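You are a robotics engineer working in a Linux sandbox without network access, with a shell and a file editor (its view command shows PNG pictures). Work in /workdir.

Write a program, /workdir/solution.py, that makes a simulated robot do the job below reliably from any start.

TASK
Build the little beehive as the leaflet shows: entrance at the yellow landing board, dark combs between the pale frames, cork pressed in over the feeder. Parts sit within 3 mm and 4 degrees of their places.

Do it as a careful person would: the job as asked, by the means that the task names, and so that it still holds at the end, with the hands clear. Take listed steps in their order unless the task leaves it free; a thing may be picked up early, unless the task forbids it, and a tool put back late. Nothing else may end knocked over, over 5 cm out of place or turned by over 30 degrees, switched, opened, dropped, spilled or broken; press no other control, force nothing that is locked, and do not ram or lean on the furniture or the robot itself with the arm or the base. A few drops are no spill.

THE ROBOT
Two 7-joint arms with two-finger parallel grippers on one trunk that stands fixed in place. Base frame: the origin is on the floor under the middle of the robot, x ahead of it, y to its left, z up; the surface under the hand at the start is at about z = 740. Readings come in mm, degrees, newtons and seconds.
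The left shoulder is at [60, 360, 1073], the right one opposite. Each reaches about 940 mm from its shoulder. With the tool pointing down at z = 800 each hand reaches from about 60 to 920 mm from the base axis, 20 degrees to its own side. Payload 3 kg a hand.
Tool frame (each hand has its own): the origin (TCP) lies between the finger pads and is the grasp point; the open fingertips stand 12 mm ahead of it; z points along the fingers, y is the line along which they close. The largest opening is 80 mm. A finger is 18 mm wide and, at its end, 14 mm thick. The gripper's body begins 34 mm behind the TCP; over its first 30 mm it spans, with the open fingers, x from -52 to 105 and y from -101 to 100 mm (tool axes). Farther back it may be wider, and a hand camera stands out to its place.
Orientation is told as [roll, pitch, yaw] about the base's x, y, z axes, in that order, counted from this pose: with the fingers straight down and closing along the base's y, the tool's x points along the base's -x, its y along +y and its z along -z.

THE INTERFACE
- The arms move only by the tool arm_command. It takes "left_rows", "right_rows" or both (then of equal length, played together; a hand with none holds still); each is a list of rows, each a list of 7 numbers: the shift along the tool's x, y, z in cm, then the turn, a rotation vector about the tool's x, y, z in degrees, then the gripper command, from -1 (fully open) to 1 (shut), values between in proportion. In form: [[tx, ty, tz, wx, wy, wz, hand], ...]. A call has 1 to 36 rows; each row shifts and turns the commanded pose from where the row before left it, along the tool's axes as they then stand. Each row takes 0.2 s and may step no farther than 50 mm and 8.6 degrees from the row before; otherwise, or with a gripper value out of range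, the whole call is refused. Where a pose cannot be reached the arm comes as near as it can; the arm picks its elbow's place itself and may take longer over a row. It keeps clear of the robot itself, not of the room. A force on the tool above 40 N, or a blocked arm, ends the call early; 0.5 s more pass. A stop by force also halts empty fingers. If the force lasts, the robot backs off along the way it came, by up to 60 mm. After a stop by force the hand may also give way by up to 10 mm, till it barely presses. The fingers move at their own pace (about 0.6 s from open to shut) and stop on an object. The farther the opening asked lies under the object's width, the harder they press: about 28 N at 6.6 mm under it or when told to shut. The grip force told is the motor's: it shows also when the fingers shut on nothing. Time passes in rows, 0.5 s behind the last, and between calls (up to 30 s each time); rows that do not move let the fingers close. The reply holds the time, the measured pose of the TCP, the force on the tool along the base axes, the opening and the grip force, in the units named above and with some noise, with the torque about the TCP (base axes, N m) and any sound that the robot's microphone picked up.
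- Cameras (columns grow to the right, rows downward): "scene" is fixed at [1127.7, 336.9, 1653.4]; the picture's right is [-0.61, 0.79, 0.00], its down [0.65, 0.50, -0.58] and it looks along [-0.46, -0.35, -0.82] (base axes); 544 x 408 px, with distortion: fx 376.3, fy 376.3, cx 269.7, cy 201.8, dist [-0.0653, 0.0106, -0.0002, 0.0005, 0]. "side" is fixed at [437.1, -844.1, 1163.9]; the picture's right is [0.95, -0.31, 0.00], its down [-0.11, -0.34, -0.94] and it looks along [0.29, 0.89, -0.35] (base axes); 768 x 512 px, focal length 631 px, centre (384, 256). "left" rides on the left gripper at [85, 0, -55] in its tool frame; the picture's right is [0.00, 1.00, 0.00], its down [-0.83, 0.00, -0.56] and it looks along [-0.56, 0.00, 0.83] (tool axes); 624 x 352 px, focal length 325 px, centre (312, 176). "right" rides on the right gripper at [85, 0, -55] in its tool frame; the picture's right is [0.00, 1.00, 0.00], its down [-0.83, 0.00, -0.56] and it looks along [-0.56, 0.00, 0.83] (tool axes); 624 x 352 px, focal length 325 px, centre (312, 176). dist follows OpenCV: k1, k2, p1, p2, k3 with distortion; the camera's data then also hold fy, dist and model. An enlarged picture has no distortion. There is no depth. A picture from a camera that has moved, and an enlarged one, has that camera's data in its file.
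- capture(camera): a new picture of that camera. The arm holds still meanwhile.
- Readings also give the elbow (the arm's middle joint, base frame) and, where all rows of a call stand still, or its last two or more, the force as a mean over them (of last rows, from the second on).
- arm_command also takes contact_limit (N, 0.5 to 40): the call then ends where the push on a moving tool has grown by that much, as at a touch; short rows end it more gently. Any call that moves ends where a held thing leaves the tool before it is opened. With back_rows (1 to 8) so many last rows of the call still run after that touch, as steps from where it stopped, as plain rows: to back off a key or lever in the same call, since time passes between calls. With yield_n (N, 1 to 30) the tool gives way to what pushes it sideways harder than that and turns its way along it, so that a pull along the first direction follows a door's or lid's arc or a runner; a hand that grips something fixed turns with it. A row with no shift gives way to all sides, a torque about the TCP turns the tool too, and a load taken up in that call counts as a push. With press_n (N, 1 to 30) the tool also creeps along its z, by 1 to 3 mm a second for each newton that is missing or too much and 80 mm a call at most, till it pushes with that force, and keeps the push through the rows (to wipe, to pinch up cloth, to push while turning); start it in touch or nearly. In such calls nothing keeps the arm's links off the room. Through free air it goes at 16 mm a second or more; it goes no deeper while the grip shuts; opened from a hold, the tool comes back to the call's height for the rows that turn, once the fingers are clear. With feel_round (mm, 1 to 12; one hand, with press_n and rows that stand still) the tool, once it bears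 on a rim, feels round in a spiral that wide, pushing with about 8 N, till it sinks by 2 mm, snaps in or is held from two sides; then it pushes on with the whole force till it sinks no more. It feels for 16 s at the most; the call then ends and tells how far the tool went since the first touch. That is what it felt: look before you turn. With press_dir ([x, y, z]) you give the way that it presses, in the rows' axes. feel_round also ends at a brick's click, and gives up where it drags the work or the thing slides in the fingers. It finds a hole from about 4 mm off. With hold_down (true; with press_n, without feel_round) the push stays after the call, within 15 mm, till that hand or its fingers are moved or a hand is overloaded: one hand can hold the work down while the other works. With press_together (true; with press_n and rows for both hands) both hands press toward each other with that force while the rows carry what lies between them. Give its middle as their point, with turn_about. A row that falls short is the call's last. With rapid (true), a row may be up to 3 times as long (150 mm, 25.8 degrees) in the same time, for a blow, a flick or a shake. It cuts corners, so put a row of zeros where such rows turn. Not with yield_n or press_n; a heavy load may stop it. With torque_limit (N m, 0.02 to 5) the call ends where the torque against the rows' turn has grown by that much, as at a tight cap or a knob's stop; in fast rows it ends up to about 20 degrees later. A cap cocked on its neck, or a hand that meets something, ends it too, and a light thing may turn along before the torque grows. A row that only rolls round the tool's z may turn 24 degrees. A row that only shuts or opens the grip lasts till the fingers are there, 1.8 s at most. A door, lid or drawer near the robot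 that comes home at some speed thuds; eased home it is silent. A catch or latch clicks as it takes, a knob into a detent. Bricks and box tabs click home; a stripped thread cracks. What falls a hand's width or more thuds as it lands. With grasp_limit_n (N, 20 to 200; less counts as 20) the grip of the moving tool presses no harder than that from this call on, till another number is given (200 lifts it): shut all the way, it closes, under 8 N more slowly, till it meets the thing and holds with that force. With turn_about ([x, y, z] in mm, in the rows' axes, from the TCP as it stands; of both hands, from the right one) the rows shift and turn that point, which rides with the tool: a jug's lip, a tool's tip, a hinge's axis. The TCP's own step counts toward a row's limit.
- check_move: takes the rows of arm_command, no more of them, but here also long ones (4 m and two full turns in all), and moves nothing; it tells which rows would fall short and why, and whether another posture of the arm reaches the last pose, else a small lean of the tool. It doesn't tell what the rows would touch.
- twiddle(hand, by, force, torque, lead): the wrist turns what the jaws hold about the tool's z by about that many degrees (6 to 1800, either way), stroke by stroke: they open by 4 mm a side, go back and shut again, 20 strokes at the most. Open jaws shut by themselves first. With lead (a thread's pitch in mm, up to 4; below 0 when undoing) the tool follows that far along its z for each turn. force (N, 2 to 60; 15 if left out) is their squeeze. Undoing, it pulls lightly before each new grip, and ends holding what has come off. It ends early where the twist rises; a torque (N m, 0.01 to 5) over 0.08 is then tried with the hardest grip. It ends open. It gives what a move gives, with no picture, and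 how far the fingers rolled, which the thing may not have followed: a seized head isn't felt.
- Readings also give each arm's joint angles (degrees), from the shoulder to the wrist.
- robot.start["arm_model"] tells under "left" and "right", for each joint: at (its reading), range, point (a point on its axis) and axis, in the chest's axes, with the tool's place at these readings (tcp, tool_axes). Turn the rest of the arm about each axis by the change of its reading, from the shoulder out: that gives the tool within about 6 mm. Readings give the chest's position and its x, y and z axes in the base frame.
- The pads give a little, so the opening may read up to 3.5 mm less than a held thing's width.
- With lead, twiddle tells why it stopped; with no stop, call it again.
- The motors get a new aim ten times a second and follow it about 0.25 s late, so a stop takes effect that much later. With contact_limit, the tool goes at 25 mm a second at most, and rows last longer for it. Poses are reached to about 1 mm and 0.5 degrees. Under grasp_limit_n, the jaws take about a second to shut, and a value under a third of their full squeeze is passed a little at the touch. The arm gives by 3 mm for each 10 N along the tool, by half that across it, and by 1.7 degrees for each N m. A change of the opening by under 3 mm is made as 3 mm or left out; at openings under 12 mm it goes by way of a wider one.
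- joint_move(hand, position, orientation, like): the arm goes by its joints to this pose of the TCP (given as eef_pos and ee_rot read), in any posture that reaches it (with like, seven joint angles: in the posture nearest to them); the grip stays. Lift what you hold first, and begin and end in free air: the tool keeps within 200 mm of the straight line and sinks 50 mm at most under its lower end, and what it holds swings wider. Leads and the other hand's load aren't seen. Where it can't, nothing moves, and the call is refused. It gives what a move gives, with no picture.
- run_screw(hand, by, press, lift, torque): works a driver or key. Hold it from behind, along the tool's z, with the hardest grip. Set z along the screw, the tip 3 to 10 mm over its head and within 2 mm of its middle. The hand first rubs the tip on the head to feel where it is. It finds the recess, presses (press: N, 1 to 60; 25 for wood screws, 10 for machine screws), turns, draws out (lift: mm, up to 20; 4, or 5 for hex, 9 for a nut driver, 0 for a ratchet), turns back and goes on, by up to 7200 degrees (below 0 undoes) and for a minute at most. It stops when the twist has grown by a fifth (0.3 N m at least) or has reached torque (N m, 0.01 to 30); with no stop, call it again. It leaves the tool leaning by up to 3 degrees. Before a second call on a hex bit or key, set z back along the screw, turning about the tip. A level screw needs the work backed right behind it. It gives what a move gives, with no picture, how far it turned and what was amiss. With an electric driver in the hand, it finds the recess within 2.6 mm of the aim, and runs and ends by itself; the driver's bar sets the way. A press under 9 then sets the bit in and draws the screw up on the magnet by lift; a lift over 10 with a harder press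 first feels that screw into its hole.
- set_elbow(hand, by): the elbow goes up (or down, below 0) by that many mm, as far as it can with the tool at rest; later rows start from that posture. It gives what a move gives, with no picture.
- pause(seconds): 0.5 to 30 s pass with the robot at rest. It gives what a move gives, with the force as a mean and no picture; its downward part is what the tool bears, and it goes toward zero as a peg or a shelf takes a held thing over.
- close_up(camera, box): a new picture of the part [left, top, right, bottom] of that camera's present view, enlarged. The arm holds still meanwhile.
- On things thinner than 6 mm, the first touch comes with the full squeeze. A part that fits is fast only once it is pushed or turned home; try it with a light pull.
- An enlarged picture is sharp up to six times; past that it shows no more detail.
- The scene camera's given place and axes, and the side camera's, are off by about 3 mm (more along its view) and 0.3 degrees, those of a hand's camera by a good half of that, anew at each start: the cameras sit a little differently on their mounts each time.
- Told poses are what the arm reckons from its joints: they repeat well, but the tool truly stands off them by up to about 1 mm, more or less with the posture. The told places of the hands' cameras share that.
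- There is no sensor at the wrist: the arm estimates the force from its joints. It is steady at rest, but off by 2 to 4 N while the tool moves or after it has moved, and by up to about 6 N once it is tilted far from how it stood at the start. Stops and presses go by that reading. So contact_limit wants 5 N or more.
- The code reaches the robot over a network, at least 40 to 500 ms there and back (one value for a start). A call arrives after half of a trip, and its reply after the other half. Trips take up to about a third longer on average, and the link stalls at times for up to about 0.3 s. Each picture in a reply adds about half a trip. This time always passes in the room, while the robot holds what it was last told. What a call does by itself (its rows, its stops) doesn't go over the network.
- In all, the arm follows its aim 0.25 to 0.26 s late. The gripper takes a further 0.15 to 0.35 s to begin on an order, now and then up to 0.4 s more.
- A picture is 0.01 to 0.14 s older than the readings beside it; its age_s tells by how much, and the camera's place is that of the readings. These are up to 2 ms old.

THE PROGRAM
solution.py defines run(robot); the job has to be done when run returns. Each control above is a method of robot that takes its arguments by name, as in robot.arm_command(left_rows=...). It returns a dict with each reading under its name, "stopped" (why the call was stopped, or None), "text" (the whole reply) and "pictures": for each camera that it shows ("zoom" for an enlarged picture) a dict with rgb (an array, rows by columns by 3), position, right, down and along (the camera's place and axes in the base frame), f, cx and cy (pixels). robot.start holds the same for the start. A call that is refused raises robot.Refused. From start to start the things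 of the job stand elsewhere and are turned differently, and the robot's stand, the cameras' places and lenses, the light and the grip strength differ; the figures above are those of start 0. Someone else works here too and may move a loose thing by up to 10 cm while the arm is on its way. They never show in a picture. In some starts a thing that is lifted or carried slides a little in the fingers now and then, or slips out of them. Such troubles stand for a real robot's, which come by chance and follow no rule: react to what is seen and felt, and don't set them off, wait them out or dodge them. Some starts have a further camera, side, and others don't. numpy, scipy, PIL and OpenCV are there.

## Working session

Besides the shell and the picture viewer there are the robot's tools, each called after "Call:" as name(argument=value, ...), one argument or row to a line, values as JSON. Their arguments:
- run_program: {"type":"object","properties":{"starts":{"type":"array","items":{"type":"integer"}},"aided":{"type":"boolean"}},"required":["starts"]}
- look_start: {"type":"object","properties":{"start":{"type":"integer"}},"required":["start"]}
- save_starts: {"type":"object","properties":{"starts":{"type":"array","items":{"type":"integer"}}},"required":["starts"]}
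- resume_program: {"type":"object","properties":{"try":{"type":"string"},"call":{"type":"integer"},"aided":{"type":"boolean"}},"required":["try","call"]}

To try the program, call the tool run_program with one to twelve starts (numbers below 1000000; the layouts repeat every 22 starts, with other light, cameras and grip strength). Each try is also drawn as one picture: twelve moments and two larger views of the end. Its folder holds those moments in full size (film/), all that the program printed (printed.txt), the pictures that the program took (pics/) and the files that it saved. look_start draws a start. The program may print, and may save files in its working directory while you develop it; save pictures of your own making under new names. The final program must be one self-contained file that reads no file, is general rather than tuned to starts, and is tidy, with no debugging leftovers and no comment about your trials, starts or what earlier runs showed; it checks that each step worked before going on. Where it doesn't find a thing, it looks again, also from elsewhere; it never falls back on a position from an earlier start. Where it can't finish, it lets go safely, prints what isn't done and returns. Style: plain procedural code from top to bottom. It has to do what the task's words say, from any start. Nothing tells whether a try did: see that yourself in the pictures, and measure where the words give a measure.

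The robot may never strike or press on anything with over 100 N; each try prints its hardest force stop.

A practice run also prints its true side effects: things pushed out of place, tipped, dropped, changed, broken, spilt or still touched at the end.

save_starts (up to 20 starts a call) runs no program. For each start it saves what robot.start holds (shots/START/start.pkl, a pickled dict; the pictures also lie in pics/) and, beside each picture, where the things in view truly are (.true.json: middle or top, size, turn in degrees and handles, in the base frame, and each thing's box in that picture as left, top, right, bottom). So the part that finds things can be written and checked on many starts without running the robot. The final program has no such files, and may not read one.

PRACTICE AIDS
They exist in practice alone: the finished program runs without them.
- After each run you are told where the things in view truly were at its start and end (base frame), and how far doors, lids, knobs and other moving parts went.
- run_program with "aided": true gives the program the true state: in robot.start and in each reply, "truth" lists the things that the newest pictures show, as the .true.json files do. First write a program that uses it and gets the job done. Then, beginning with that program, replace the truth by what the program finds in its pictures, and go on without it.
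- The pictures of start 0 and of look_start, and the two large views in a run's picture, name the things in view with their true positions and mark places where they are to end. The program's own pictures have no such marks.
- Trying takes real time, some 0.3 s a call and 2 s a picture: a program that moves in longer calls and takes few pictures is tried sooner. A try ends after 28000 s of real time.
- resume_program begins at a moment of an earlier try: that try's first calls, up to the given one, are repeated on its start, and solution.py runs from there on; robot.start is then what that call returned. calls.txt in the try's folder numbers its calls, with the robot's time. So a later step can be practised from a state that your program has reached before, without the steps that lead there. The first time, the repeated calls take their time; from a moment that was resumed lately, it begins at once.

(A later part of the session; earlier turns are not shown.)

Call:
run_program(
  starts=[1,2,3,4,5,6],
  aided=true,
)

```text
start 1: the program ran to its end; ended at 656 s after 381 calls; force stops 0; side effects: none; picture: runs/016_start1/film.png
truly, at the start (base frame, mm): hive floor middle [854.0, 30.0, 802.0], turned -106.0 degrees; long wall middle [796.0, 333.0, 802.0], turned 114.0 degrees; long wall middle [844.0, 353.0, 802.0], turned 114.0 degrees; entrance wall middle [704.0, 292.0, 802.0], turned -66.0 degrees; vent wall middle [752.0, 313.0, 802.0], turned -66.0 degrees; foundation frame middle [628.0, -435.0, 794.0], turned -4.0 degrees; comb frame middle [639.0, -285.0, 794.0], turned -4.0 degrees; comb frame middle [642.0, -236.0, 794.0], turned -4.0 degrees; foundation frame middle [632.0, -385.0, 794.0], turned -4.0 degrees; frame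 feeder middle [635.0, -335.0, 794.0], turned -4.0 degrees; inner cover middle [635.0, -11.0, 757.0], turned -94.0 degrees; hive roof middle [856.0, -269.0, 780.0], turned -93.0 degrees; cork middle [627.0, 196.0, 752.0], turned -92.0 degrees; slotted stand middle [635.0, -335.0, 754.0], turned -4.0 degrees; slotted stand middle [776.0, 324.0, 754.0], turned -66.0 degrees
truly, at the end (base frame, mm): hive floor middle [670.0, 8.0, 802.0], turned -101.0 degrees; long wall middle [605.0, 0.0, 812.0], turned -101.0 degrees; long wall middle [728.0, -23.0, 812.0], turned 79.0 degrees; entrance wall middle [684.0, 84.0, 812.0], turned -11.0 degrees; vent wall middle [649.0, -106.0, 812.0], turned -11.0 degrees; foundation frame middle [678.0, 52.0, 812.0], turned -10.0 degrees; comb frame middle [666.0, -11.0, 812.0], turned -11.0 degrees; comb frame middle [671.0, 20.0, 812.0], turned -11.0 degrees; foundation frame middle [661.0, -43.0, 812.0], turned -10.0 degrees; frame feeder middle [655.0, -74.0, 812.0], turned -11.0 degrees; inner cover middle [667.0, -12.0, 876.0], turned -101.0 degrees; hive roof middle [667.0, -11.0, 893.0], turned -100.0 degrees; cork middle [655.0, -75.0, 874.0], turned -64.0 degrees
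.3] w 16.0 
  #363 t628.5 r n8 [ 844.6 -269.5  979.1   -0.1   -0.1   86.9] err [ 0.3  0.   0.9  0.1 -0.1 -0. ] F [-0.2 -0.7 -3.1] w 16.0 
  #364 t631.9 r n14 [667.2  -9.9 983.9  -0.1  -0.2  79. ] err [-0.2  0.1 -0.1  0.1 -0.2  0.2] F [ 0.4 -2.2 -0.7] w 16.0 
   truth roof [-0.3 -0.2 -0.4] hive roof -101.0 0
   truth roof [-0.3 -0.2 -0.4] hive roof -101.0 0
#366 hive left [ 667.47  -10.64  739.94    0.01    0.02 -100.55] 0.86
#366 hive right [ 667.47  -10.64  740.      0.      0.   -100.55] 0.00
#366 held roof [  -0.17    0.11   78.13 -179.91   -0.08 -179.75] 0.78 each [0.76 0.79]
  #367 t633.7 r n2 [667.1 -11.4 958.9  -0.1  -0.1  79.4] err [ 0.5  0.2  0.2  0.  -0.   0.3] F [ 0.9 -1.4 -0.8] w 16.0 
   truth roof [-0.2 -0.9  0.7] hive roof -100.0 0
   truth roof [-0.2 -0.9  0.7] hive roof -100.0 0
#369 hive left [ 667.39  -10.53  739.85    0.02    0.01 -100.49] 0.87
#369 hive right [ 667.39  -10.53  740.      0.      0.   -100.49] 0.00
#369 held roof [   0.04    0.35   78.05 -179.86   -0.01 -179.82] 0.79 each [0.77 0.81]
  #370 t635.7 r n3 [667.2 -10.1 952.   -0.1  -0.2  79.4] err [-0.4  0.4 -0.1 -0.1 -0.2  0.3] F [ 0.6 -1.  -1. ] w 16.0 
  #371 t636.9 r n3 [667.  -11.1 951.3  -0.1  -0.2  79.4] err [ 0.1  0.7  0.5 -0.1 -0.2  0.3] F [ 1.  -1.  -0.4] w 16.0 
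  #372 t638.1 r n3 [668.3 -10.5 952.2  -0.1  -0.1  79.4] err [-0.4 -0.1  0.1 -0.1 -0.1  0.3] F [ 0.2 -2.1 -0.8] w 16.0 
  #373 t639.3 r n3 [667.3 -11.2 952.1  -0.1  -0.1  79.5] err [ 0.2  0.2 -0.  -0.1 -0.1  0.2] F [ 0.7 -1.5 -1.5] w 16.0 
  #374 t643.1 r n16 [667.3 -10.9 931.   -0.1  -0.2  79.4] err [-0.1  0.2 -0.9 -0.1 -0.2  0.3] F [ 0.3 -1.6  4.7] w 16.0 
#374 down [-0.12  0.2   0.1   0.06 -0.18 -0.29]
  #375 t644.7 r n1 [667.2 -11.  931.1  -0.1  -0.2  79.4] err [-0.   0.3 -1.  -0.1 -0.2  0.3] F [ 1.1 -1.6  2.1] w 27.7 
  #376 t645.9 r n3 [667.1 -11.4 959.4  -0.1  -0.2  79.4] err [ 0.4  0.3  0.6 -0.1 -0.2  0.3] F [1.3 0.  1.5] w 27.7 
  #377 t647.1 r n3 [ 667.3  -11.1 1009.5   -0.2   -0.2   79.4] err [ 0.1  0.2  0.5  0.  -0.2  0.3] F [ 0.6 -1.3  1.5] w 27.7 
#379 hive left [ 667.79  -10.43  739.97    0.01    0.01 -100.46] 0.82
#379 hive right [ 667.79  -10.43  740.      0.      0.   -100.46] 0.00
#379 seat roof [-0.5   0.55  0.02  0.01 -0.03 -0.15] 0.84
  #380 t652.5 r n20 [ 470.8 -520.3 1130.6    0.     0.     0.2] err [-0.8 -0.3 -0.6  0.   0.  -0.2] F [-0.3 -1.   0.2] w 27.7 
  #381 t656.3 l n16 [ 470.4  520.2 1130.3   -0.1    0.1    0. ] err [-0.4  0.2 -0.3  0.1  0.1 -0. ] F [-0.9 -1.2  0.8] w 80.2

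start 2: the program crashed; ended at 256 s after 121 calls; force stops 0; side effects: none; picture: runs/016_start2/film.png
truly, at the start (base frame, mm): hive floor middle [870.0, 30.0, 802.0], turned -109.0 degrees; long wall middle [748.0, 299.0, 802.0], turned 73.0 degrees; long wall middle [797.0, 284.0, 802.0], turned 73.0 degrees; entrance wall middle [652.0, 328.0, 802.0], turned -107.0 degrees; vent wall middle [701.0, 313.0, 802.0], turned -107.0 degrees; foundation frame middle [632.0, -448.0, 794.0], turned -4.0 degrees; comb frame middle [642.0, -299.0, 794.0], turned -4.0 degrees; comb frame middle [646.0, -249.0, 794.0], turned -4.0 degrees; foundation frame middle [636.0, -399.0, 794.0], turned -4.0 degrees; frame feeder middle [639.0, -349.0, 794.0], turned -4.0 degrees; inner cover middle [656.0, -32.0, 757.0], turned -90.0 degrees; hive roof middle [838.0, -296.0, 780.0], turned -100.0 degrees; cork middle [607.0, 173.0, 752.0], turned -84.0 degrees; slotted stand middle [639.0, -349.0, 754.0], turned -4.0 degrees; slotted stand middle [726.0, 305.0, 754.0], turned -107.0 degrees
truly, at the end (base frame, mm): hive floor middle [668.0, 10.0, 802.0], turned -100.0 degrees; long wall middle [603.0, 2.0, 812.0], turned -100.0 degrees; long wall middle [727.0, -19.0, 812.0], turned 80.0 degrees; entrance wall middle [652.0, 328.0, 802.0], turned -107.0 degrees; vent wall middle [701.0, 313.0, 802.0], turned -107.0 degrees; foundation frame middle [632.0, -448.0, 794.0], turned -4.0 degrees; comb frame middle [642.0, -299.0, 794.0], turned -4.0 degrees; comb frame middle [646.0, -249.0, 794.0], turned -4.0 degrees; foundation frame middle [636.0, -399.0, 794.0], turned -4.0 degrees; frame feeder middle [639.0, -349.0, 794.0], turned -4.0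 degrees; inner cover middle [699.0, 561.0, 757.0], turned 0.0 degrees; hive roof middle [838.0, -296.0, 780.0], turned -100.0 degrees; cork middle [607.0, 173.0, 752.0], turned -84.0 degrees; slotted stand middle [726.0, 305.0, 754.0], turned -107.0 degrees; slotted stand middle [639.0, -349.0, 754.0], turned -4.0 degrees
ntrance wall [657.76 347.94 855.    -0.01   0.    73.27] 0.59 0.37 [658.   348.5  855.     0.     0.    73.27]
#111 find entrance wall [651.59 327.37 854.98   0.1    0.01  73.35] 0.47
  #112 t238.5 l n20 [ 628.2  170.2 1182.2    0.1   -0.2   -0.3] err [-0.6  0.2  0.5 -0.1 -0.2  0.3] F [0.  2.5 0.5] w 24.6 
#113 find entrance wall [651.87 327.76 855.    -0.06  -0.    73.42] 0.57
  #114 t243.6 l n20 [ 652.3  327.9  980.4   -0.2    0.  -106.7] err [ 0.3  0.4 -0.4  0.3 -0.   0.1] F [-0.2  1.   0.6] w 24.6 
#115 confirm entrance wall [651.51 327.4  855.01   0.11   0.    73.32] 0.96 0.40 [651.87 327.76 855.     0.     0.    73.42]
#115 find entrance wall [662.82 364.91 855.     0.     0.    73.25] 0.61
  #116 t245.4 l n4 [ 663.2  365.3  980.1   -0.2    0.  -106.7] err [ 0.5  0.3 -0.1  0.2  0.  -0. ] F [-0.6  3.  -0.1] w 24.6 
#117 confirm entrance wall [662.87 365.32 855.     0.02   0.    73.24] 0.63 0.29 [662.82 364.91 855.     0.     0.    73.25]
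#117 find entrance wall [666.   375.73 855.     0.     0.    73.24] 0.31
  #118 t250.4 l n20 [ 626.8  169.6 1182.     0.3    0.     0.1] err [ 0.8 -0.4  0.7 -0.3  0.  -0.1] F [0.  2.7 0.3] w 24.6 
#119 find entrance wall [651.55 327.59 855.    -0.1   -0.    73.42] 0.78
  #120 t255.4 l n20 [ 651.6  327.4  980.1    0.1    0.  -106.4] err [-0.2  0.1 -0.1 -0.  -0.  -0.2] F [-0.5  3.6  0.8] w 24.6 
#121 confirm entrance wall [651.59 327.58 855.02   0.1    0.    73.36] 0.92 0.43 [651.55 327.59 855.     0.     0.    73.42]
#121 find entrance wall [651.59 327.58 855.02   0.1    0.    73.36] 0.51
Setback: no way to the entrance wall
Traceback (most recent call last):
  File "solution.py", line 1169, in run
    _run(Counted(robot))
    ~~~~^^^^^^^^^^^^^^^^
  File "solution.py", line 1105, in run
    attempt(robot, fit_wall, "entrance wall", [pose((-96, 0, 125), yaw=yaw) for yaw in both(90)])
    ~~~~~~~^^^^^^^^^^^^^^^^^^^^^^^^^^^^^^^^^^^^^^^^^^^^^^^^^^^^^^^^^^^^^^^^^^^^^^^^^^^^^^^^^^^^^^
  File "solution.py", line 1078, in attempt
    return step(robot, *arguments)
  File "solution.py", line 989, in fit_wall
    goal = take(robot, side, name, [places["floor"] @ seat for seat in seats])
  File "solution.py", line 766, in take
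    raise Setback(f"no way to the {name}")
<run_path>.Setback: no way to the entrance wall

start 3: the program crashed; ended at 344 s after 175 calls; force stops 0; side effects: none; picture: runs/016_start3/film.png
truly, at the start (base frame, mm): hive floor middle [878.0, 11.0, 802.0], turned -95.0 degrees; long wall middle [720.0, 320.0, 802.0], turned 102.0 degrees; long wall middle [771.0, 331.0, 802.0], turned 102.0 degrees; entrance wall middle [622.0, 300.0, 802.0], turned -78.0 degrees; vent wall middle [673.0, 310.0, 802.0], turned -78.0 degrees; foundation frame middle [612.0, -369.0, 794.0], turned -1.0 degrees; comb frame middle [614.0, -219.0, 794.0], turned -1.0 degrees; comb frame middle [614.0, -169.0, 794.0], turned -1.0 degrees; foundation frame middle [613.0, -319.0, 794.0], turned -1.0 degrees; frame feeder middle [613.0, -269.0, 794.0], turned -1.0 degrees; inner cover middle [673.0, 21.0, 757.0], turned -87.0 degrees; hive roof middle [832.0, -304.0, 780.0], turned -109.0 degrees; cork middle [608.0, 184.0, 752.0], turned -84.0 degrees; slotted stand middle [698.0, 316.0, 754.0], turned -78.0 degrees; slotted stand middle [613.0, -269.0, 754.0], turned -1.0 degrees
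truly, at the end (base frame, mm): hive floor middle [693.0, 26.0, 802.0], turned -100.0 degrees; long wall middle [627.0, 19.0, 812.0], turned -100.0 degrees; long wall middle [751.0, -3.0, 812.0], turned 80.0 degrees; entrance wall middle [706.0, 102.0, 812.0], turned -10.0 degrees; vent wall middle [672.0, -88.0, 812.0], turned -10.0 degrees; foundation frame middle [612.0, -369.0, 794.0], turned -1.0 degrees; comb frame middle [614.0, -219.0, 794.0], turned -1.0 degrees; comb frame middle [614.0, -169.0, 794.0], turned -1.0 degrees; foundation frame middle [613.0, -319.0, 794.0], turned -1.0 degrees; frame feeder middle [613.0, -269.0, 794.0], turned -1.0 degrees; inner cover middle [680.0, 578.0, 757.0], turned 0.0 degrees; hive roof middle [832.0, -304.0, 780.0], turned -109.0 degrees; cork middle [608.0, 184.0, 752.0], turned -84.0 degrees; slotted stand middle [613.0, -269.0, 754.0], turned -1.0 degrees; slotted stand middle [697.0, 316.0, 754.0], turned -78.0 degrees
00 [ 612.35 -266.02  839.      0.      0.     -0.21]
  #164 t332.4 r n7 [ 612.7 -266.5  892.2    0.1    0.1   -0.4] err [-0.2 -0.4 -0.2 -0.1  0.1  0.2] F [-1.   0.9  0.5] w 39.0 
#165 confirm feeder [ 612.19 -266.97  839.      0.05   -0.02    0.03] 0.48 0.97 [ 612.47 -266.05  839.01    0.03   -0.     -0.19]
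  #166 t334.7 r n7 [ 612.2 -266.7  980.2    0.2    0.1   -0.3] err [ 0.3 -0.6 -0.2 -0.2  0.1  0.1] F [ 0.1  1.5 -1. ] w 39.0 
#167 confirm feeder [ 612.55 -266.05  839.02    0.03   -0.     -0.2 ] 0.54 1.00 [ 612.47 -266.05  839.      0.      0.     -0.19]
  #168 t337.0 r n7 [ 612.1 -266.5  892.1    0.1    0.1   -0.3] err [ 0.4 -0.4 -0.1 -0.1  0.1  0.1] F [0.3 1.9 0.9] w 39.0 
#169 confirm feeder [ 612.3  -267.02  839.02    0.     -0.01    0.08] 0.45 0.98 [ 612.55 -266.05  839.02    0.03   -0.     -0.2 ]
  #170 t339.2 r n7 [ 612.3 -266.4  980.1   -0.3    0.    -0.3] err [ 0.2 -0.3 -0.1  0.3  0.   0.1] F [-1.   1.3  1.3] w 39.0 
#171 confirm feeder [ 612.48 -266.1   839.03    0.06   -0.     -0.26] 0.56 1.00 [ 612.55 -266.05  839.      0.      0.     -0.2 ]
  #172 t341.5 r n7 [ 612.7 -266.9  892.     0.2    0.    -0.3] err [-0.2 -0.8  0.  -0.1  0.   0. ] F [ 0.1  1.  -0.6] w 39.0 
#173 confirm feeder [ 612.36 -266.87  839.02   -0.05   -0.02   -0.12] 0.48 0.97 [ 612.48 -266.1   839.03    0.06   -0.     -0.26]
  #174 t343.8 r n7 [ 612.2 -266.9  980.4    0.2    0.    -0.2] err [ 0.3 -0.8 -0.4 -0.1  0.  -0.1] F [-0.5  1.1  0.2] w 39.0 
#175 confirm feeder [ 612.14 -266.51  839.04    0.     -0.      2.14] 0.45 1.00 [ 612.48 -266.1   839.      0.      0.     -0.26]
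#175 find feeder [ 612.43 -269.48  838.99    0.19    0.01  179.69] 0.85
Setback: no way to the feeder
Traceback (most recent call last):
  File "solution.py", line 1169, in run
    _run(Counted(robot))
    ~~~~^^^^^^^^^^^^^^^^
  File "solution.py", line 1109, in run
    attempt(robot, fit_frame, name, x)
    ~~~~~~~^^^^^^^^^^^^^^^^^^^^^^^^^^^
  File "solution.py", line 1078, in attempt
    return step(robot, *arguments)
  File "solution.py", line 1009, in fit_frame
    goal = take(robot, side, name, [places["floor"] @ pose((x, 0, 116), yaw=yaw) for yaw in both(90)])
  File "solution.py", line 766, in take
    raise Setback(f"no way to the {name}")
<run_path>.Setback: no way to the feeder

start 4: the program ran to its end; ended at 615 s after 374 calls; force stops 0; side effects: hive side on the floor; hive back on the floor; picture: runs/016_start4/film.png
truly, at the start (base frame, mm): hive floor middle [856.0, 38.0, 802.0], turned -78.0 degrees; long wall middle [808.0, 306.0, 802.0], turned 96.0 degrees; long wall middle [860.0, 312.0, 802.0], turned 96.0 degrees; entrance wall middle [709.0, 296.0, 802.0], turned -84.0 degrees; vent wall middle [760.0, 301.0, 802.0], turned -84.0 degrees; foundation frame middle [624.0, -359.0, 794.0], turned 2.0 degrees; comb frame middle [617.0, -209.0, 794.0], turned 2.0 degrees; comb frame middle [615.0, -159.0, 794.0], turned 2.0 degrees; foundation frame middle [622.0, -309.0, 794.0], turned 2.0 degrees; frame feeder middle [619.0, -259.0, 794.0], turned 2.0 degrees; inner cover middle [638.0, 12.0, 757.0], turned -96.0 degrees; hive roof middle [853.0, -288.0, 780.0], turned -96.0 degrees; cork middle [632.0, 223.0, 752.0], turned -94.0 degrees; slotted stand middle [619.0, -259.0, 754.0], turned 2.0 degrees; slotted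 stand middle [786.0, 304.0, 754.0], turned -84.0 degrees
truly, at the end (base frame, mm): hive floor middle [662.0, 42.0, 802.0], turned -102.0 degrees; long wall middle [247.0, 87.0, 41.0], turned -144.0 degrees; long wall middle [649.0, 22.0, 766.0], turned 84.0 degrees; entrance wall middle [678.0, 117.0, 812.0], turned -12.0 degrees; vent wall middle [336.0, -80.0, 4.0], turned -145.0 degrees; foundation frame middle [661.0, -14.0, 818.0], turned -11.0 degrees; comb frame middle [659.0, 18.0, 818.0], turned -23.0 degrees; comb frame middle [672.0, 53.0, 817.0], turned 167.0 degrees; foundation frame middle [677.0, 85.0, 817.0], turned 168.0 degrees; frame feeder middle [759.0, -11.0, 765.0], turned -1.0 degrees; inner cover middle [660.0, 23.0, 881.0], turned -102.0 degrees; hive roof middle [659.0, 23.0, 898.0], turned -102.0 degrees; cork middle [647.0, -39.0, 877.0], turned -75.0 degrees
 0.8 -0.8] w 32.5 
  #357 t587.7 r n1 [ 852.  -288.   816.5    0.     0.    84. ] err [ 0.   0.5  1.4  0.  -0.  -0.2] F [-0.4  1.4  0.3] w 15.8 
  #358 t589.1 r n4 [ 852.8 -287.9  845.2    0.     0.    84. ] err [-0.2 -0.3  0.7  0.  -0.  -0.2] F [-0.1  0.4 -4.2] w 15.8 
  #359 t591.3 r n8 [ 846.6 -288.5  978.5    0.     0.    84. ] err [-0.1 -0.1  1.5  0.   0.  -0.2] F [ 0.7  1.9 -4. ] w 15.8 
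  #360 t594.9 r n15 [658.2  23.1 983.1   0.    0.2  78.3] err [ 0.1 -0.7  0.8  0.   0.2 -0.1] F [-1.5  0.9 -2.8] w 15.8 
   truth roof [-0.2  0.   1.4] hive roof -102.0 0
   truth roof [-0.2  0.   1.4] hive roof -102.0 0
#362 hive left [ 657.98   23.56  739.86    0.01    0.03 -101.83] 0.89
#362 hive right [ 657.98   23.56  740.      0.      0.   -101.83] 0.00
#362 held roof [ -0.21   0.29  76.83 179.6    0.06   0.18] 0.78 each [0.63 0.82]
  #363 t596.7 r n2 [657.8  22.7 956.8  -0.4  -0.2  78.3] err [ 0.5 -0.3  0.9 -0.  -0.1  0. ] F [ 0.   1.4 -3.9] w 15.8 
   truth roof [-0.1 -0.   0.5] hive roof -102.0 0
   truth roof [-0.1 -0.   0.5] hive roof -102.0 0
#365 hive left [ 657.93   23.76  739.82    0.01    0.02 -101.8 ] 0.87
#365 hive right [ 657.93   23.76  740.      0.      0.   -101.8 ] 0.00
#365 held roof [ -0.21   0.39  76.61 179.74   0.19   0.34] 0.84 each [0.72 0.85]
  #366 t598.8 r n3 [657.9  22.9 950.2  -0.4  -0.2  78.3] err [ 0.3 -0.1  0.2  0.1  0.   0.2] F [-0.3  0.7 -3.8] w 15.8 
  #367 t602.0 r n16 [657.4  23.3 936.9   0.7   0.   78.3] err [-0.   0.4 -8.5 -1.   0.2  0.2] F [ 0.7  2.4 -1.8] w 15.8 stopped in row 13 (right hand): the force on the tool changed by as much as was asked; the commanded pose now 
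#367 down [ 0.31 -1.73  7.48 -0.97 -0.21 -0.24]
  #368 t603.0 r n1 [658.1  23.8 936.1  -0.4  -0.3  78.3] err [-0.6 -0.6  0.8  1.1 -0.3 -0. ] F [ 0.7  0.7 -1.5] w 27.9 
  #369 t604.4 r n4 [657.   23.5 965.9  -0.4  -0.3  78.3] err [-0.1  0.4  1.   1.1 -0.3 -0. ] F [-1.4  1.4 -2.8] w 27.9 
  #370 t605.6 r n3 [ 656.1   23.  1009.7   -0.4   -0.3   78.3] err [ 0.6  1.2  0.3  1.1 -0.3 -0. ] F [-0.8 -0.1 -2.3] w 27.9 
#372 hive left [ 657.99   23.78  739.91    0.01    0.02 -101.8 ] 0.86
#372 hive right [ 657.99   23.78  740.      0.      0.   -101.8 ] 0.00
#372 seat roof [-0.15 -2.12  5.   -3.56 -0.19  0.09] 0.83
  #373 t611.0 r n20 [ 470.3 -520.6 1128.5    0.1   -0.6    0.2] err [-0.3 -0.6  1.5 -0.1 -0.6 -0.2] F [-0.2  1.1 -0.3] w 27.9 
  #374 t614.9 l n16 [ 469.9  519.6 1131.4    0.1    0.    -0.2] err [ 0.1 -0.4 -1.4 -0.1 -0.   0.2] F [ 0.3 -1.3 -0.3] w 80.0

start 5: the program ran to its end; ended at 731 s after 369 calls; force stops 0; side effects: none; picture: runs/016_start5/film.png
truly, at the start (base frame, mm): hive floor middle [850.0, 54.0, 802.0], turned -89.0 degrees; long wall middle [693.0, 292.0, 802.0], turned 89.0 degrees; long wall middle [745.0, 291.0, 802.0], turned 89.0 degrees; entrance wall middle [593.0, 294.0, 802.0], turned -91.0 degrees; vent wall middle [645.0, 293.0, 802.0], turned -91.0 degrees; foundation frame middle [620.0, -424.0, 794.0], turned 0.0 degrees; comb frame middle [620.0, -274.0, 794.0], turned 0.0 degrees; comb frame middle [620.0, -224.0, 794.0], turned 0.0 degrees; foundation frame middle [620.0, -374.0, 794.0], turned 0.0 degrees; frame feeder middle [620.0, -324.0, 794.0], turned 0.0 degrees; inner cover middle [658.0, -9.0, 757.0], turned -87.0 degrees; hive roof middle [827.0, -288.0, 780.0], turned -85.0 degrees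; cork middle [633.0, 195.0, 752.0], turned -72.0 degrees; slotted stand middle [671.0, 293.0, 754.0], turned -91.0 degrees; slotted stand middle [620.0, -324.0, 754.0], turned 0.0 degrees
truly, at the end (base frame, mm): hive floor middle [662.0, 9.0, 802.0], turned -99.0 degrees; long wall middle [597.0, -1.0, 812.0], turned -99.0 degrees; long wall middle [721.0, -20.0, 812.0], turned 81.0 degrees; entrance wall middle [674.0, 85.0, 812.0], turned -9.0 degrees; vent wall middle [644.0, -105.0, 812.0], turned -9.0 degrees; foundation frame middle [669.0, 52.0, 812.0], turned -9.0 degrees; comb frame middle [659.0, -10.0, 812.0], turned -9.0 degrees; comb frame middle [664.0, 20.0, 812.0], turned -9.0 degrees; foundation frame middle [653.0, -42.0, 812.0], turned -9.0 degrees; frame feeder middle [649.0, -74.0, 812.0], turned -9.0 degrees; inner cover middle [657.0, -9.0, 876.0], turned -99.0 degrees; hive roof middle [658.0, -10.0, 893.0], turned -99.0 degrees; cork middle [647.0, -72.0, 874.0], turned -58.0 degrees
290.08  739.97    0.     -0.    -85.18]
  #351 t697.7 r n8 [ 827.  -289.2  817.9   -0.1    0.2   94.6] err [-0.6  0.3  0.   0.1  0.2  0.3] F [0.4 0.1 1.1] w 31.8 
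  #352 t699.2 r n1 [ 826.9 -289.2  818.    -0.1    0.2   95.1] err [-0.6  0.4 -0.1  0.1  0.2 -0.2] F [0.  0.6 2.9] w 15.8 
  #353 t700.9 r n4 [ 826.6 -289.3  846.2   -0.1    0.2   95.1] err [-0.5  0.7 -0.3  0.1  0.2 -0.2] F [-0.5  0.9 -1.5] w 15.8 
  #354 t703.3 r n8 [ 826.5 -289.2  979.9   -0.1    0.2   95.1] err [-0.6  0.8  0.1  0.1  0.2 -0.2] F [ 0.3  1.2 -2.5] w 15.8 
  #355 t706.9 r n14 [659.6 -11.1 983.9   0.    0.1  81.2] err [ 0.1 -0.2 -0.1  0.   0.1 -0.3] F [ 0.9 -0.3 -2.3] w 15.8 
   truth roof [-0.6  1.2 -0.4] hive roof -99.0 0
   truth roof [-0.6  1.2 -0.4] hive roof -99.0 0
#357 hive left [658.36 -10.04 739.73   0.02  -0.   -99.11] 0.87
#357 hive right [658.36 -10.04 740.     0.     0.   -99.11] 0.00
#357 held roof [  -0.36    0.32   78.51 -179.88   -0.09    0.04] 0.93 each [0.9  0.94]
  #358 t709.6 r n2 [658.7 -10.2 959.    0.    0.2  80.7] err [-0.1  0.1  0.2  0.1  0.1  0.2] F [-0.3  1.  -1.4] w 15.8 
   truth roof [-0.3 -0.   1. ] hive roof -99.0 0
   truth roof [-0.3 -0.   1. ] hive roof -99.0 0
#360 hive left [658.44 -10.05 739.84   0.01   0.01 -99.11] 0.88
#360 hive right [658.44 -10.05 740.     0.     0.   -99.11] 0.00
#360 held roof [  -0.44    0.3    78.32 -179.88   -0.15    0.  ] 0.80 each [0.89 0.78]
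  #361 t712.6 r n3 [658.8 -10.4 952.4   0.    0.2  80.7] err [ 0.  -0.  -0.2  0.1  0.1  0.2] F [-0.3  1.3 -1.9] w 15.8 
  #362 t716.7 r n16 [659.  -10.3 931.1  -0.1   0.1  80.6] err [-0.1 -0.2 -0.9  0.2 -0.   0.3] F [-0.6  0.9  1.4] w 15.8 
#362 down [-0.17  0.46 -0.07  0.2   0.04 -0.29]
  #363 t717.9 r n1 [658.9 -10.5 929.5  -0.1   0.2  80.6] err [ 0.1 -0.1  0.7  0.2  0.1  0.3] F [-0.1  1.  -0.3] w 27.8 
  #364 t719.2 r n3 [658.5 -10.5 959.6  -0.1   0.1  80.7] err [ 0.2  0.3  0.6  0.2 -0.   0.2] F [-0.2  0.8  0.9] w 27.8 
  #365 t720.6 r n3 [ 658.5  -10.5 1009.4   -0.1    0.1   80.6] err [ 0.2  0.3  0.6  0.2 -0.   0.3] F [ 0.3 -0.4  0.9] w 27.8 
#367 hive left [658.49 -10.11 739.93   0.01   0.01 -99.11] 0.85
#367 hive right [658.49 -10.11 740.     0.     0.   -99.11] 0.00
#367 seat roof [ 0.05  0.57 -0.92  0.07  0.   -0.33] 0.86
  #368 t726.9 r n20 [ 470.5 -520.4 1129.     0.2    0.2    0. ] err [-0.5 -0.4  1.  -0.2  0.2  0. ] F [0.7 0.6 2.2] w 27.8 
  #369 t730.9 l n16 [ 469.6  519.4 1130.3    0.1    0.     0. ] err [ 0.4 -0.6 -0.3 -0.1  0.   0. ] F [ 0.1 -1.   1.7] w 79.6

start 6: the program crashed; ended at 316 s after 146 calls; force stops 0; side effects: none; picture: runs/016_start6/film.png
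truly, at the start (base frame, mm): hive floor middle [872.0, -4.0, 802.0], turned -79.0 degrees; long wall middle [815.0, 264.0, 802.0], turned 120.0 degrees; long wall middle [860.0, 290.0, 802.0], turned 120.0 degrees; entrance wall middle [728.0, 214.0, 802.0], turned -60.0 degrees; vent wall middle [773.0, 240.0, 802.0], turned -60.0 degrees; foundation frame middle [639.0, -346.0, 794.0], turned -2.0 degrees; comb frame middle [644.0, -196.0, 794.0], turned -2.0 degrees; comb frame middle [646.0, -146.0, 794.0], turned -2.0 degrees; foundation frame middle [640.0, -296.0, 794.0], turned -2.0 degrees; frame feeder middle [642.0, -246.0, 794.0], turned -2.0 degrees; inner cover middle [668.0, 15.0, 757.0], turned -90.0 degrees; hive roof middle [863.0, -289.0, 780.0], turned -94.0 degrees; cork middle [573.0, 167.0, 752.0], turned -115.0 degrees; slotted stand middle [642.0, -246.0, 754.0], turned -2.0 degrees; slotted stand middle [795.0, 253.0, 754.0], turned -60.0 degrees
truly, at the end (base frame, mm): hive floor middle [670.0, 19.0, 802.0], turned -101.0 degrees; long wall middle [604.0, 13.0, 812.0], turned -101.0 degrees; long wall middle [728.0, -11.0, 812.0], turned 79.0 degrees; entrance wall middle [683.0, 185.0, 769.0], turned -58.0 degrees; vent wall middle [773.0, 240.0, 802.0], turned -60.0 degrees; foundation frame middle [639.0, -346.0, 794.0], turned -2.0 degrees; comb frame middle [644.0, -196.0, 794.0], turned -2.0 degrees; comb frame middle [646.0, -146.0, 794.0], turned -2.0 degrees; foundation frame middle [640.0, -296.0, 794.0], turned -2.0 degrees; frame feeder middle [642.0, -246.0, 794.0], turned -2.0 degrees; inner cover middle [659.0, 519.0, 757.0], turned -90.0 degrees; hive roof middle [863.0, -289.0, 780.0], turned -94.0 degrees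; cork middle [573.0, 167.0, 752.0], turned -115.0 degrees; slotted stand middle [642.0, -246.0, 754.0], turned -2.0 degrees
5.2 
#134 find entrance wall [627.91 183.08 855.     0.39  -0.   -57.18] 0.46
  #135 t292.3 l n13 [ 634.4   38.2 1182.4    0.2    0.2  -20.1] err [-0.1 -0.2  0.3 -0.2  0.2  0.1] F [ 0.2 -0.2 -0.4] w 25.2 
#136 find entrance wall [672.84 119.44 855.     0.     0.    32.04] 0.30
  #137 t297.2 l n18 [ 680.5  510.2 1183.2    0.     0.1  -80. ] err [-0.5 -0.1 -0.5 -0.   0.1 -0. ] F [-1.2  0.4  0.8] w 25.2 
#138 find entrance wall [719.43 227.55 855.     0.     0.    27.65] 0.27
  #139 t301.2 l n14 [ 719.8  210.4 1183.2    0.     0.1  -99.7] err [-0.2  0.3 -0.5  0.   0.1 -0.3] F [1.  1.  0.6] w 25.2 
#140 find entrance wall [666.52 174.82 855.     0.01  -0.02 -57.28] 0.44
  #141 t306.3 l n19 [ 587.8  550.3 1183.3   -0.1   -0.3   -0.2] err [-0.2  0.3 -0.6  0.1 -0.3  0.2] F [1.6 0.8 0.8] w 25.2 
#142 find entrance wall [613.76 240.34 855.    -0.02   0.   -57.49] 0.25
  #143 t310.2 l n13 [ 734.5  322.2 1182.6    0.     0.1  -39.9] err [-0.5  0.4  0.1  0.   0.1 -0.1] F [ 1.2 -0.4 -0.4] w 25.2 
#144 find entrance wall [ 692.78  174.    854.99    0.01    0.   -149.59] 0.37
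  #145 t315.2 l n19 [ 584.2  102.3 1182.     0.1    0.1   60.1] err [ 0.1 -0.5  0.7 -0.1  0.1 -0.1] F [ 1.7 -0.9 -0.9] w 25.2 
#146 find entrance wall [684.34 184.91 855.    -0.01   0.   -63.68] 0.38
Setback: not found: entrance wall
Traceback (most recent call last):
  File "solution.py", line 1169, in run
    _run(Counted(robot))
    ~~~~^^^^^^^^^^^^^^^^
  File "solution.py", line 1105, in run
    attempt(robot, fit_wall, "entrance wall", [pose((-96, 0, 125), yaw=yaw) for yaw in both(90)])
    ~~~~~~~^^^^^^^^^^^^^^^^^^^^^^^^^^^^^^^^^^^^^^^^^^^^^^^^^^^^^^^^^^^^^^^^^^^^^^^^^^^^^^^^^^^^^^
  File "solution.py", line 1078, in attempt
    return step(robot, *arguments)
  File "solution.py", line 989, in fit_wall
    goal = take(robot, side, name, [places["floor"] @ seat for seat in seats])
  File "solution.py", line 753, in take
    if not see_again(robot, side, name):
           ~~~~~~~~~^^^^^^^^^^^^^^^^^^^
  File "solution.py", line 742, in see_again
    survey(robot, side, [name])
    ~~~~~~^^^^^^^^^^^^^^^^^^^^^
  File "solution.py", line 661, in survey
    raise Setback("not found: " + ", ".join(name for name in names if name not in places))
<run_path>.Setback: not found: entrance wall
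```

```bash
cd /workdir && wc -l src/*.py && cat build.sh
```

```text
   64 src/1_head.py
  176 src/2_shapes.py
  214 src/3_vision.py
  171 src/4_motion.py
  491 src/5_steps.py
   53 src/9_dev.py
 1169 total
cat src/1_head.py src/2_shapes.py src/3_vision.py src/4_motion.py src/5_steps.py src/9_dev.py > solution.py; python3 -c "import solution"
```

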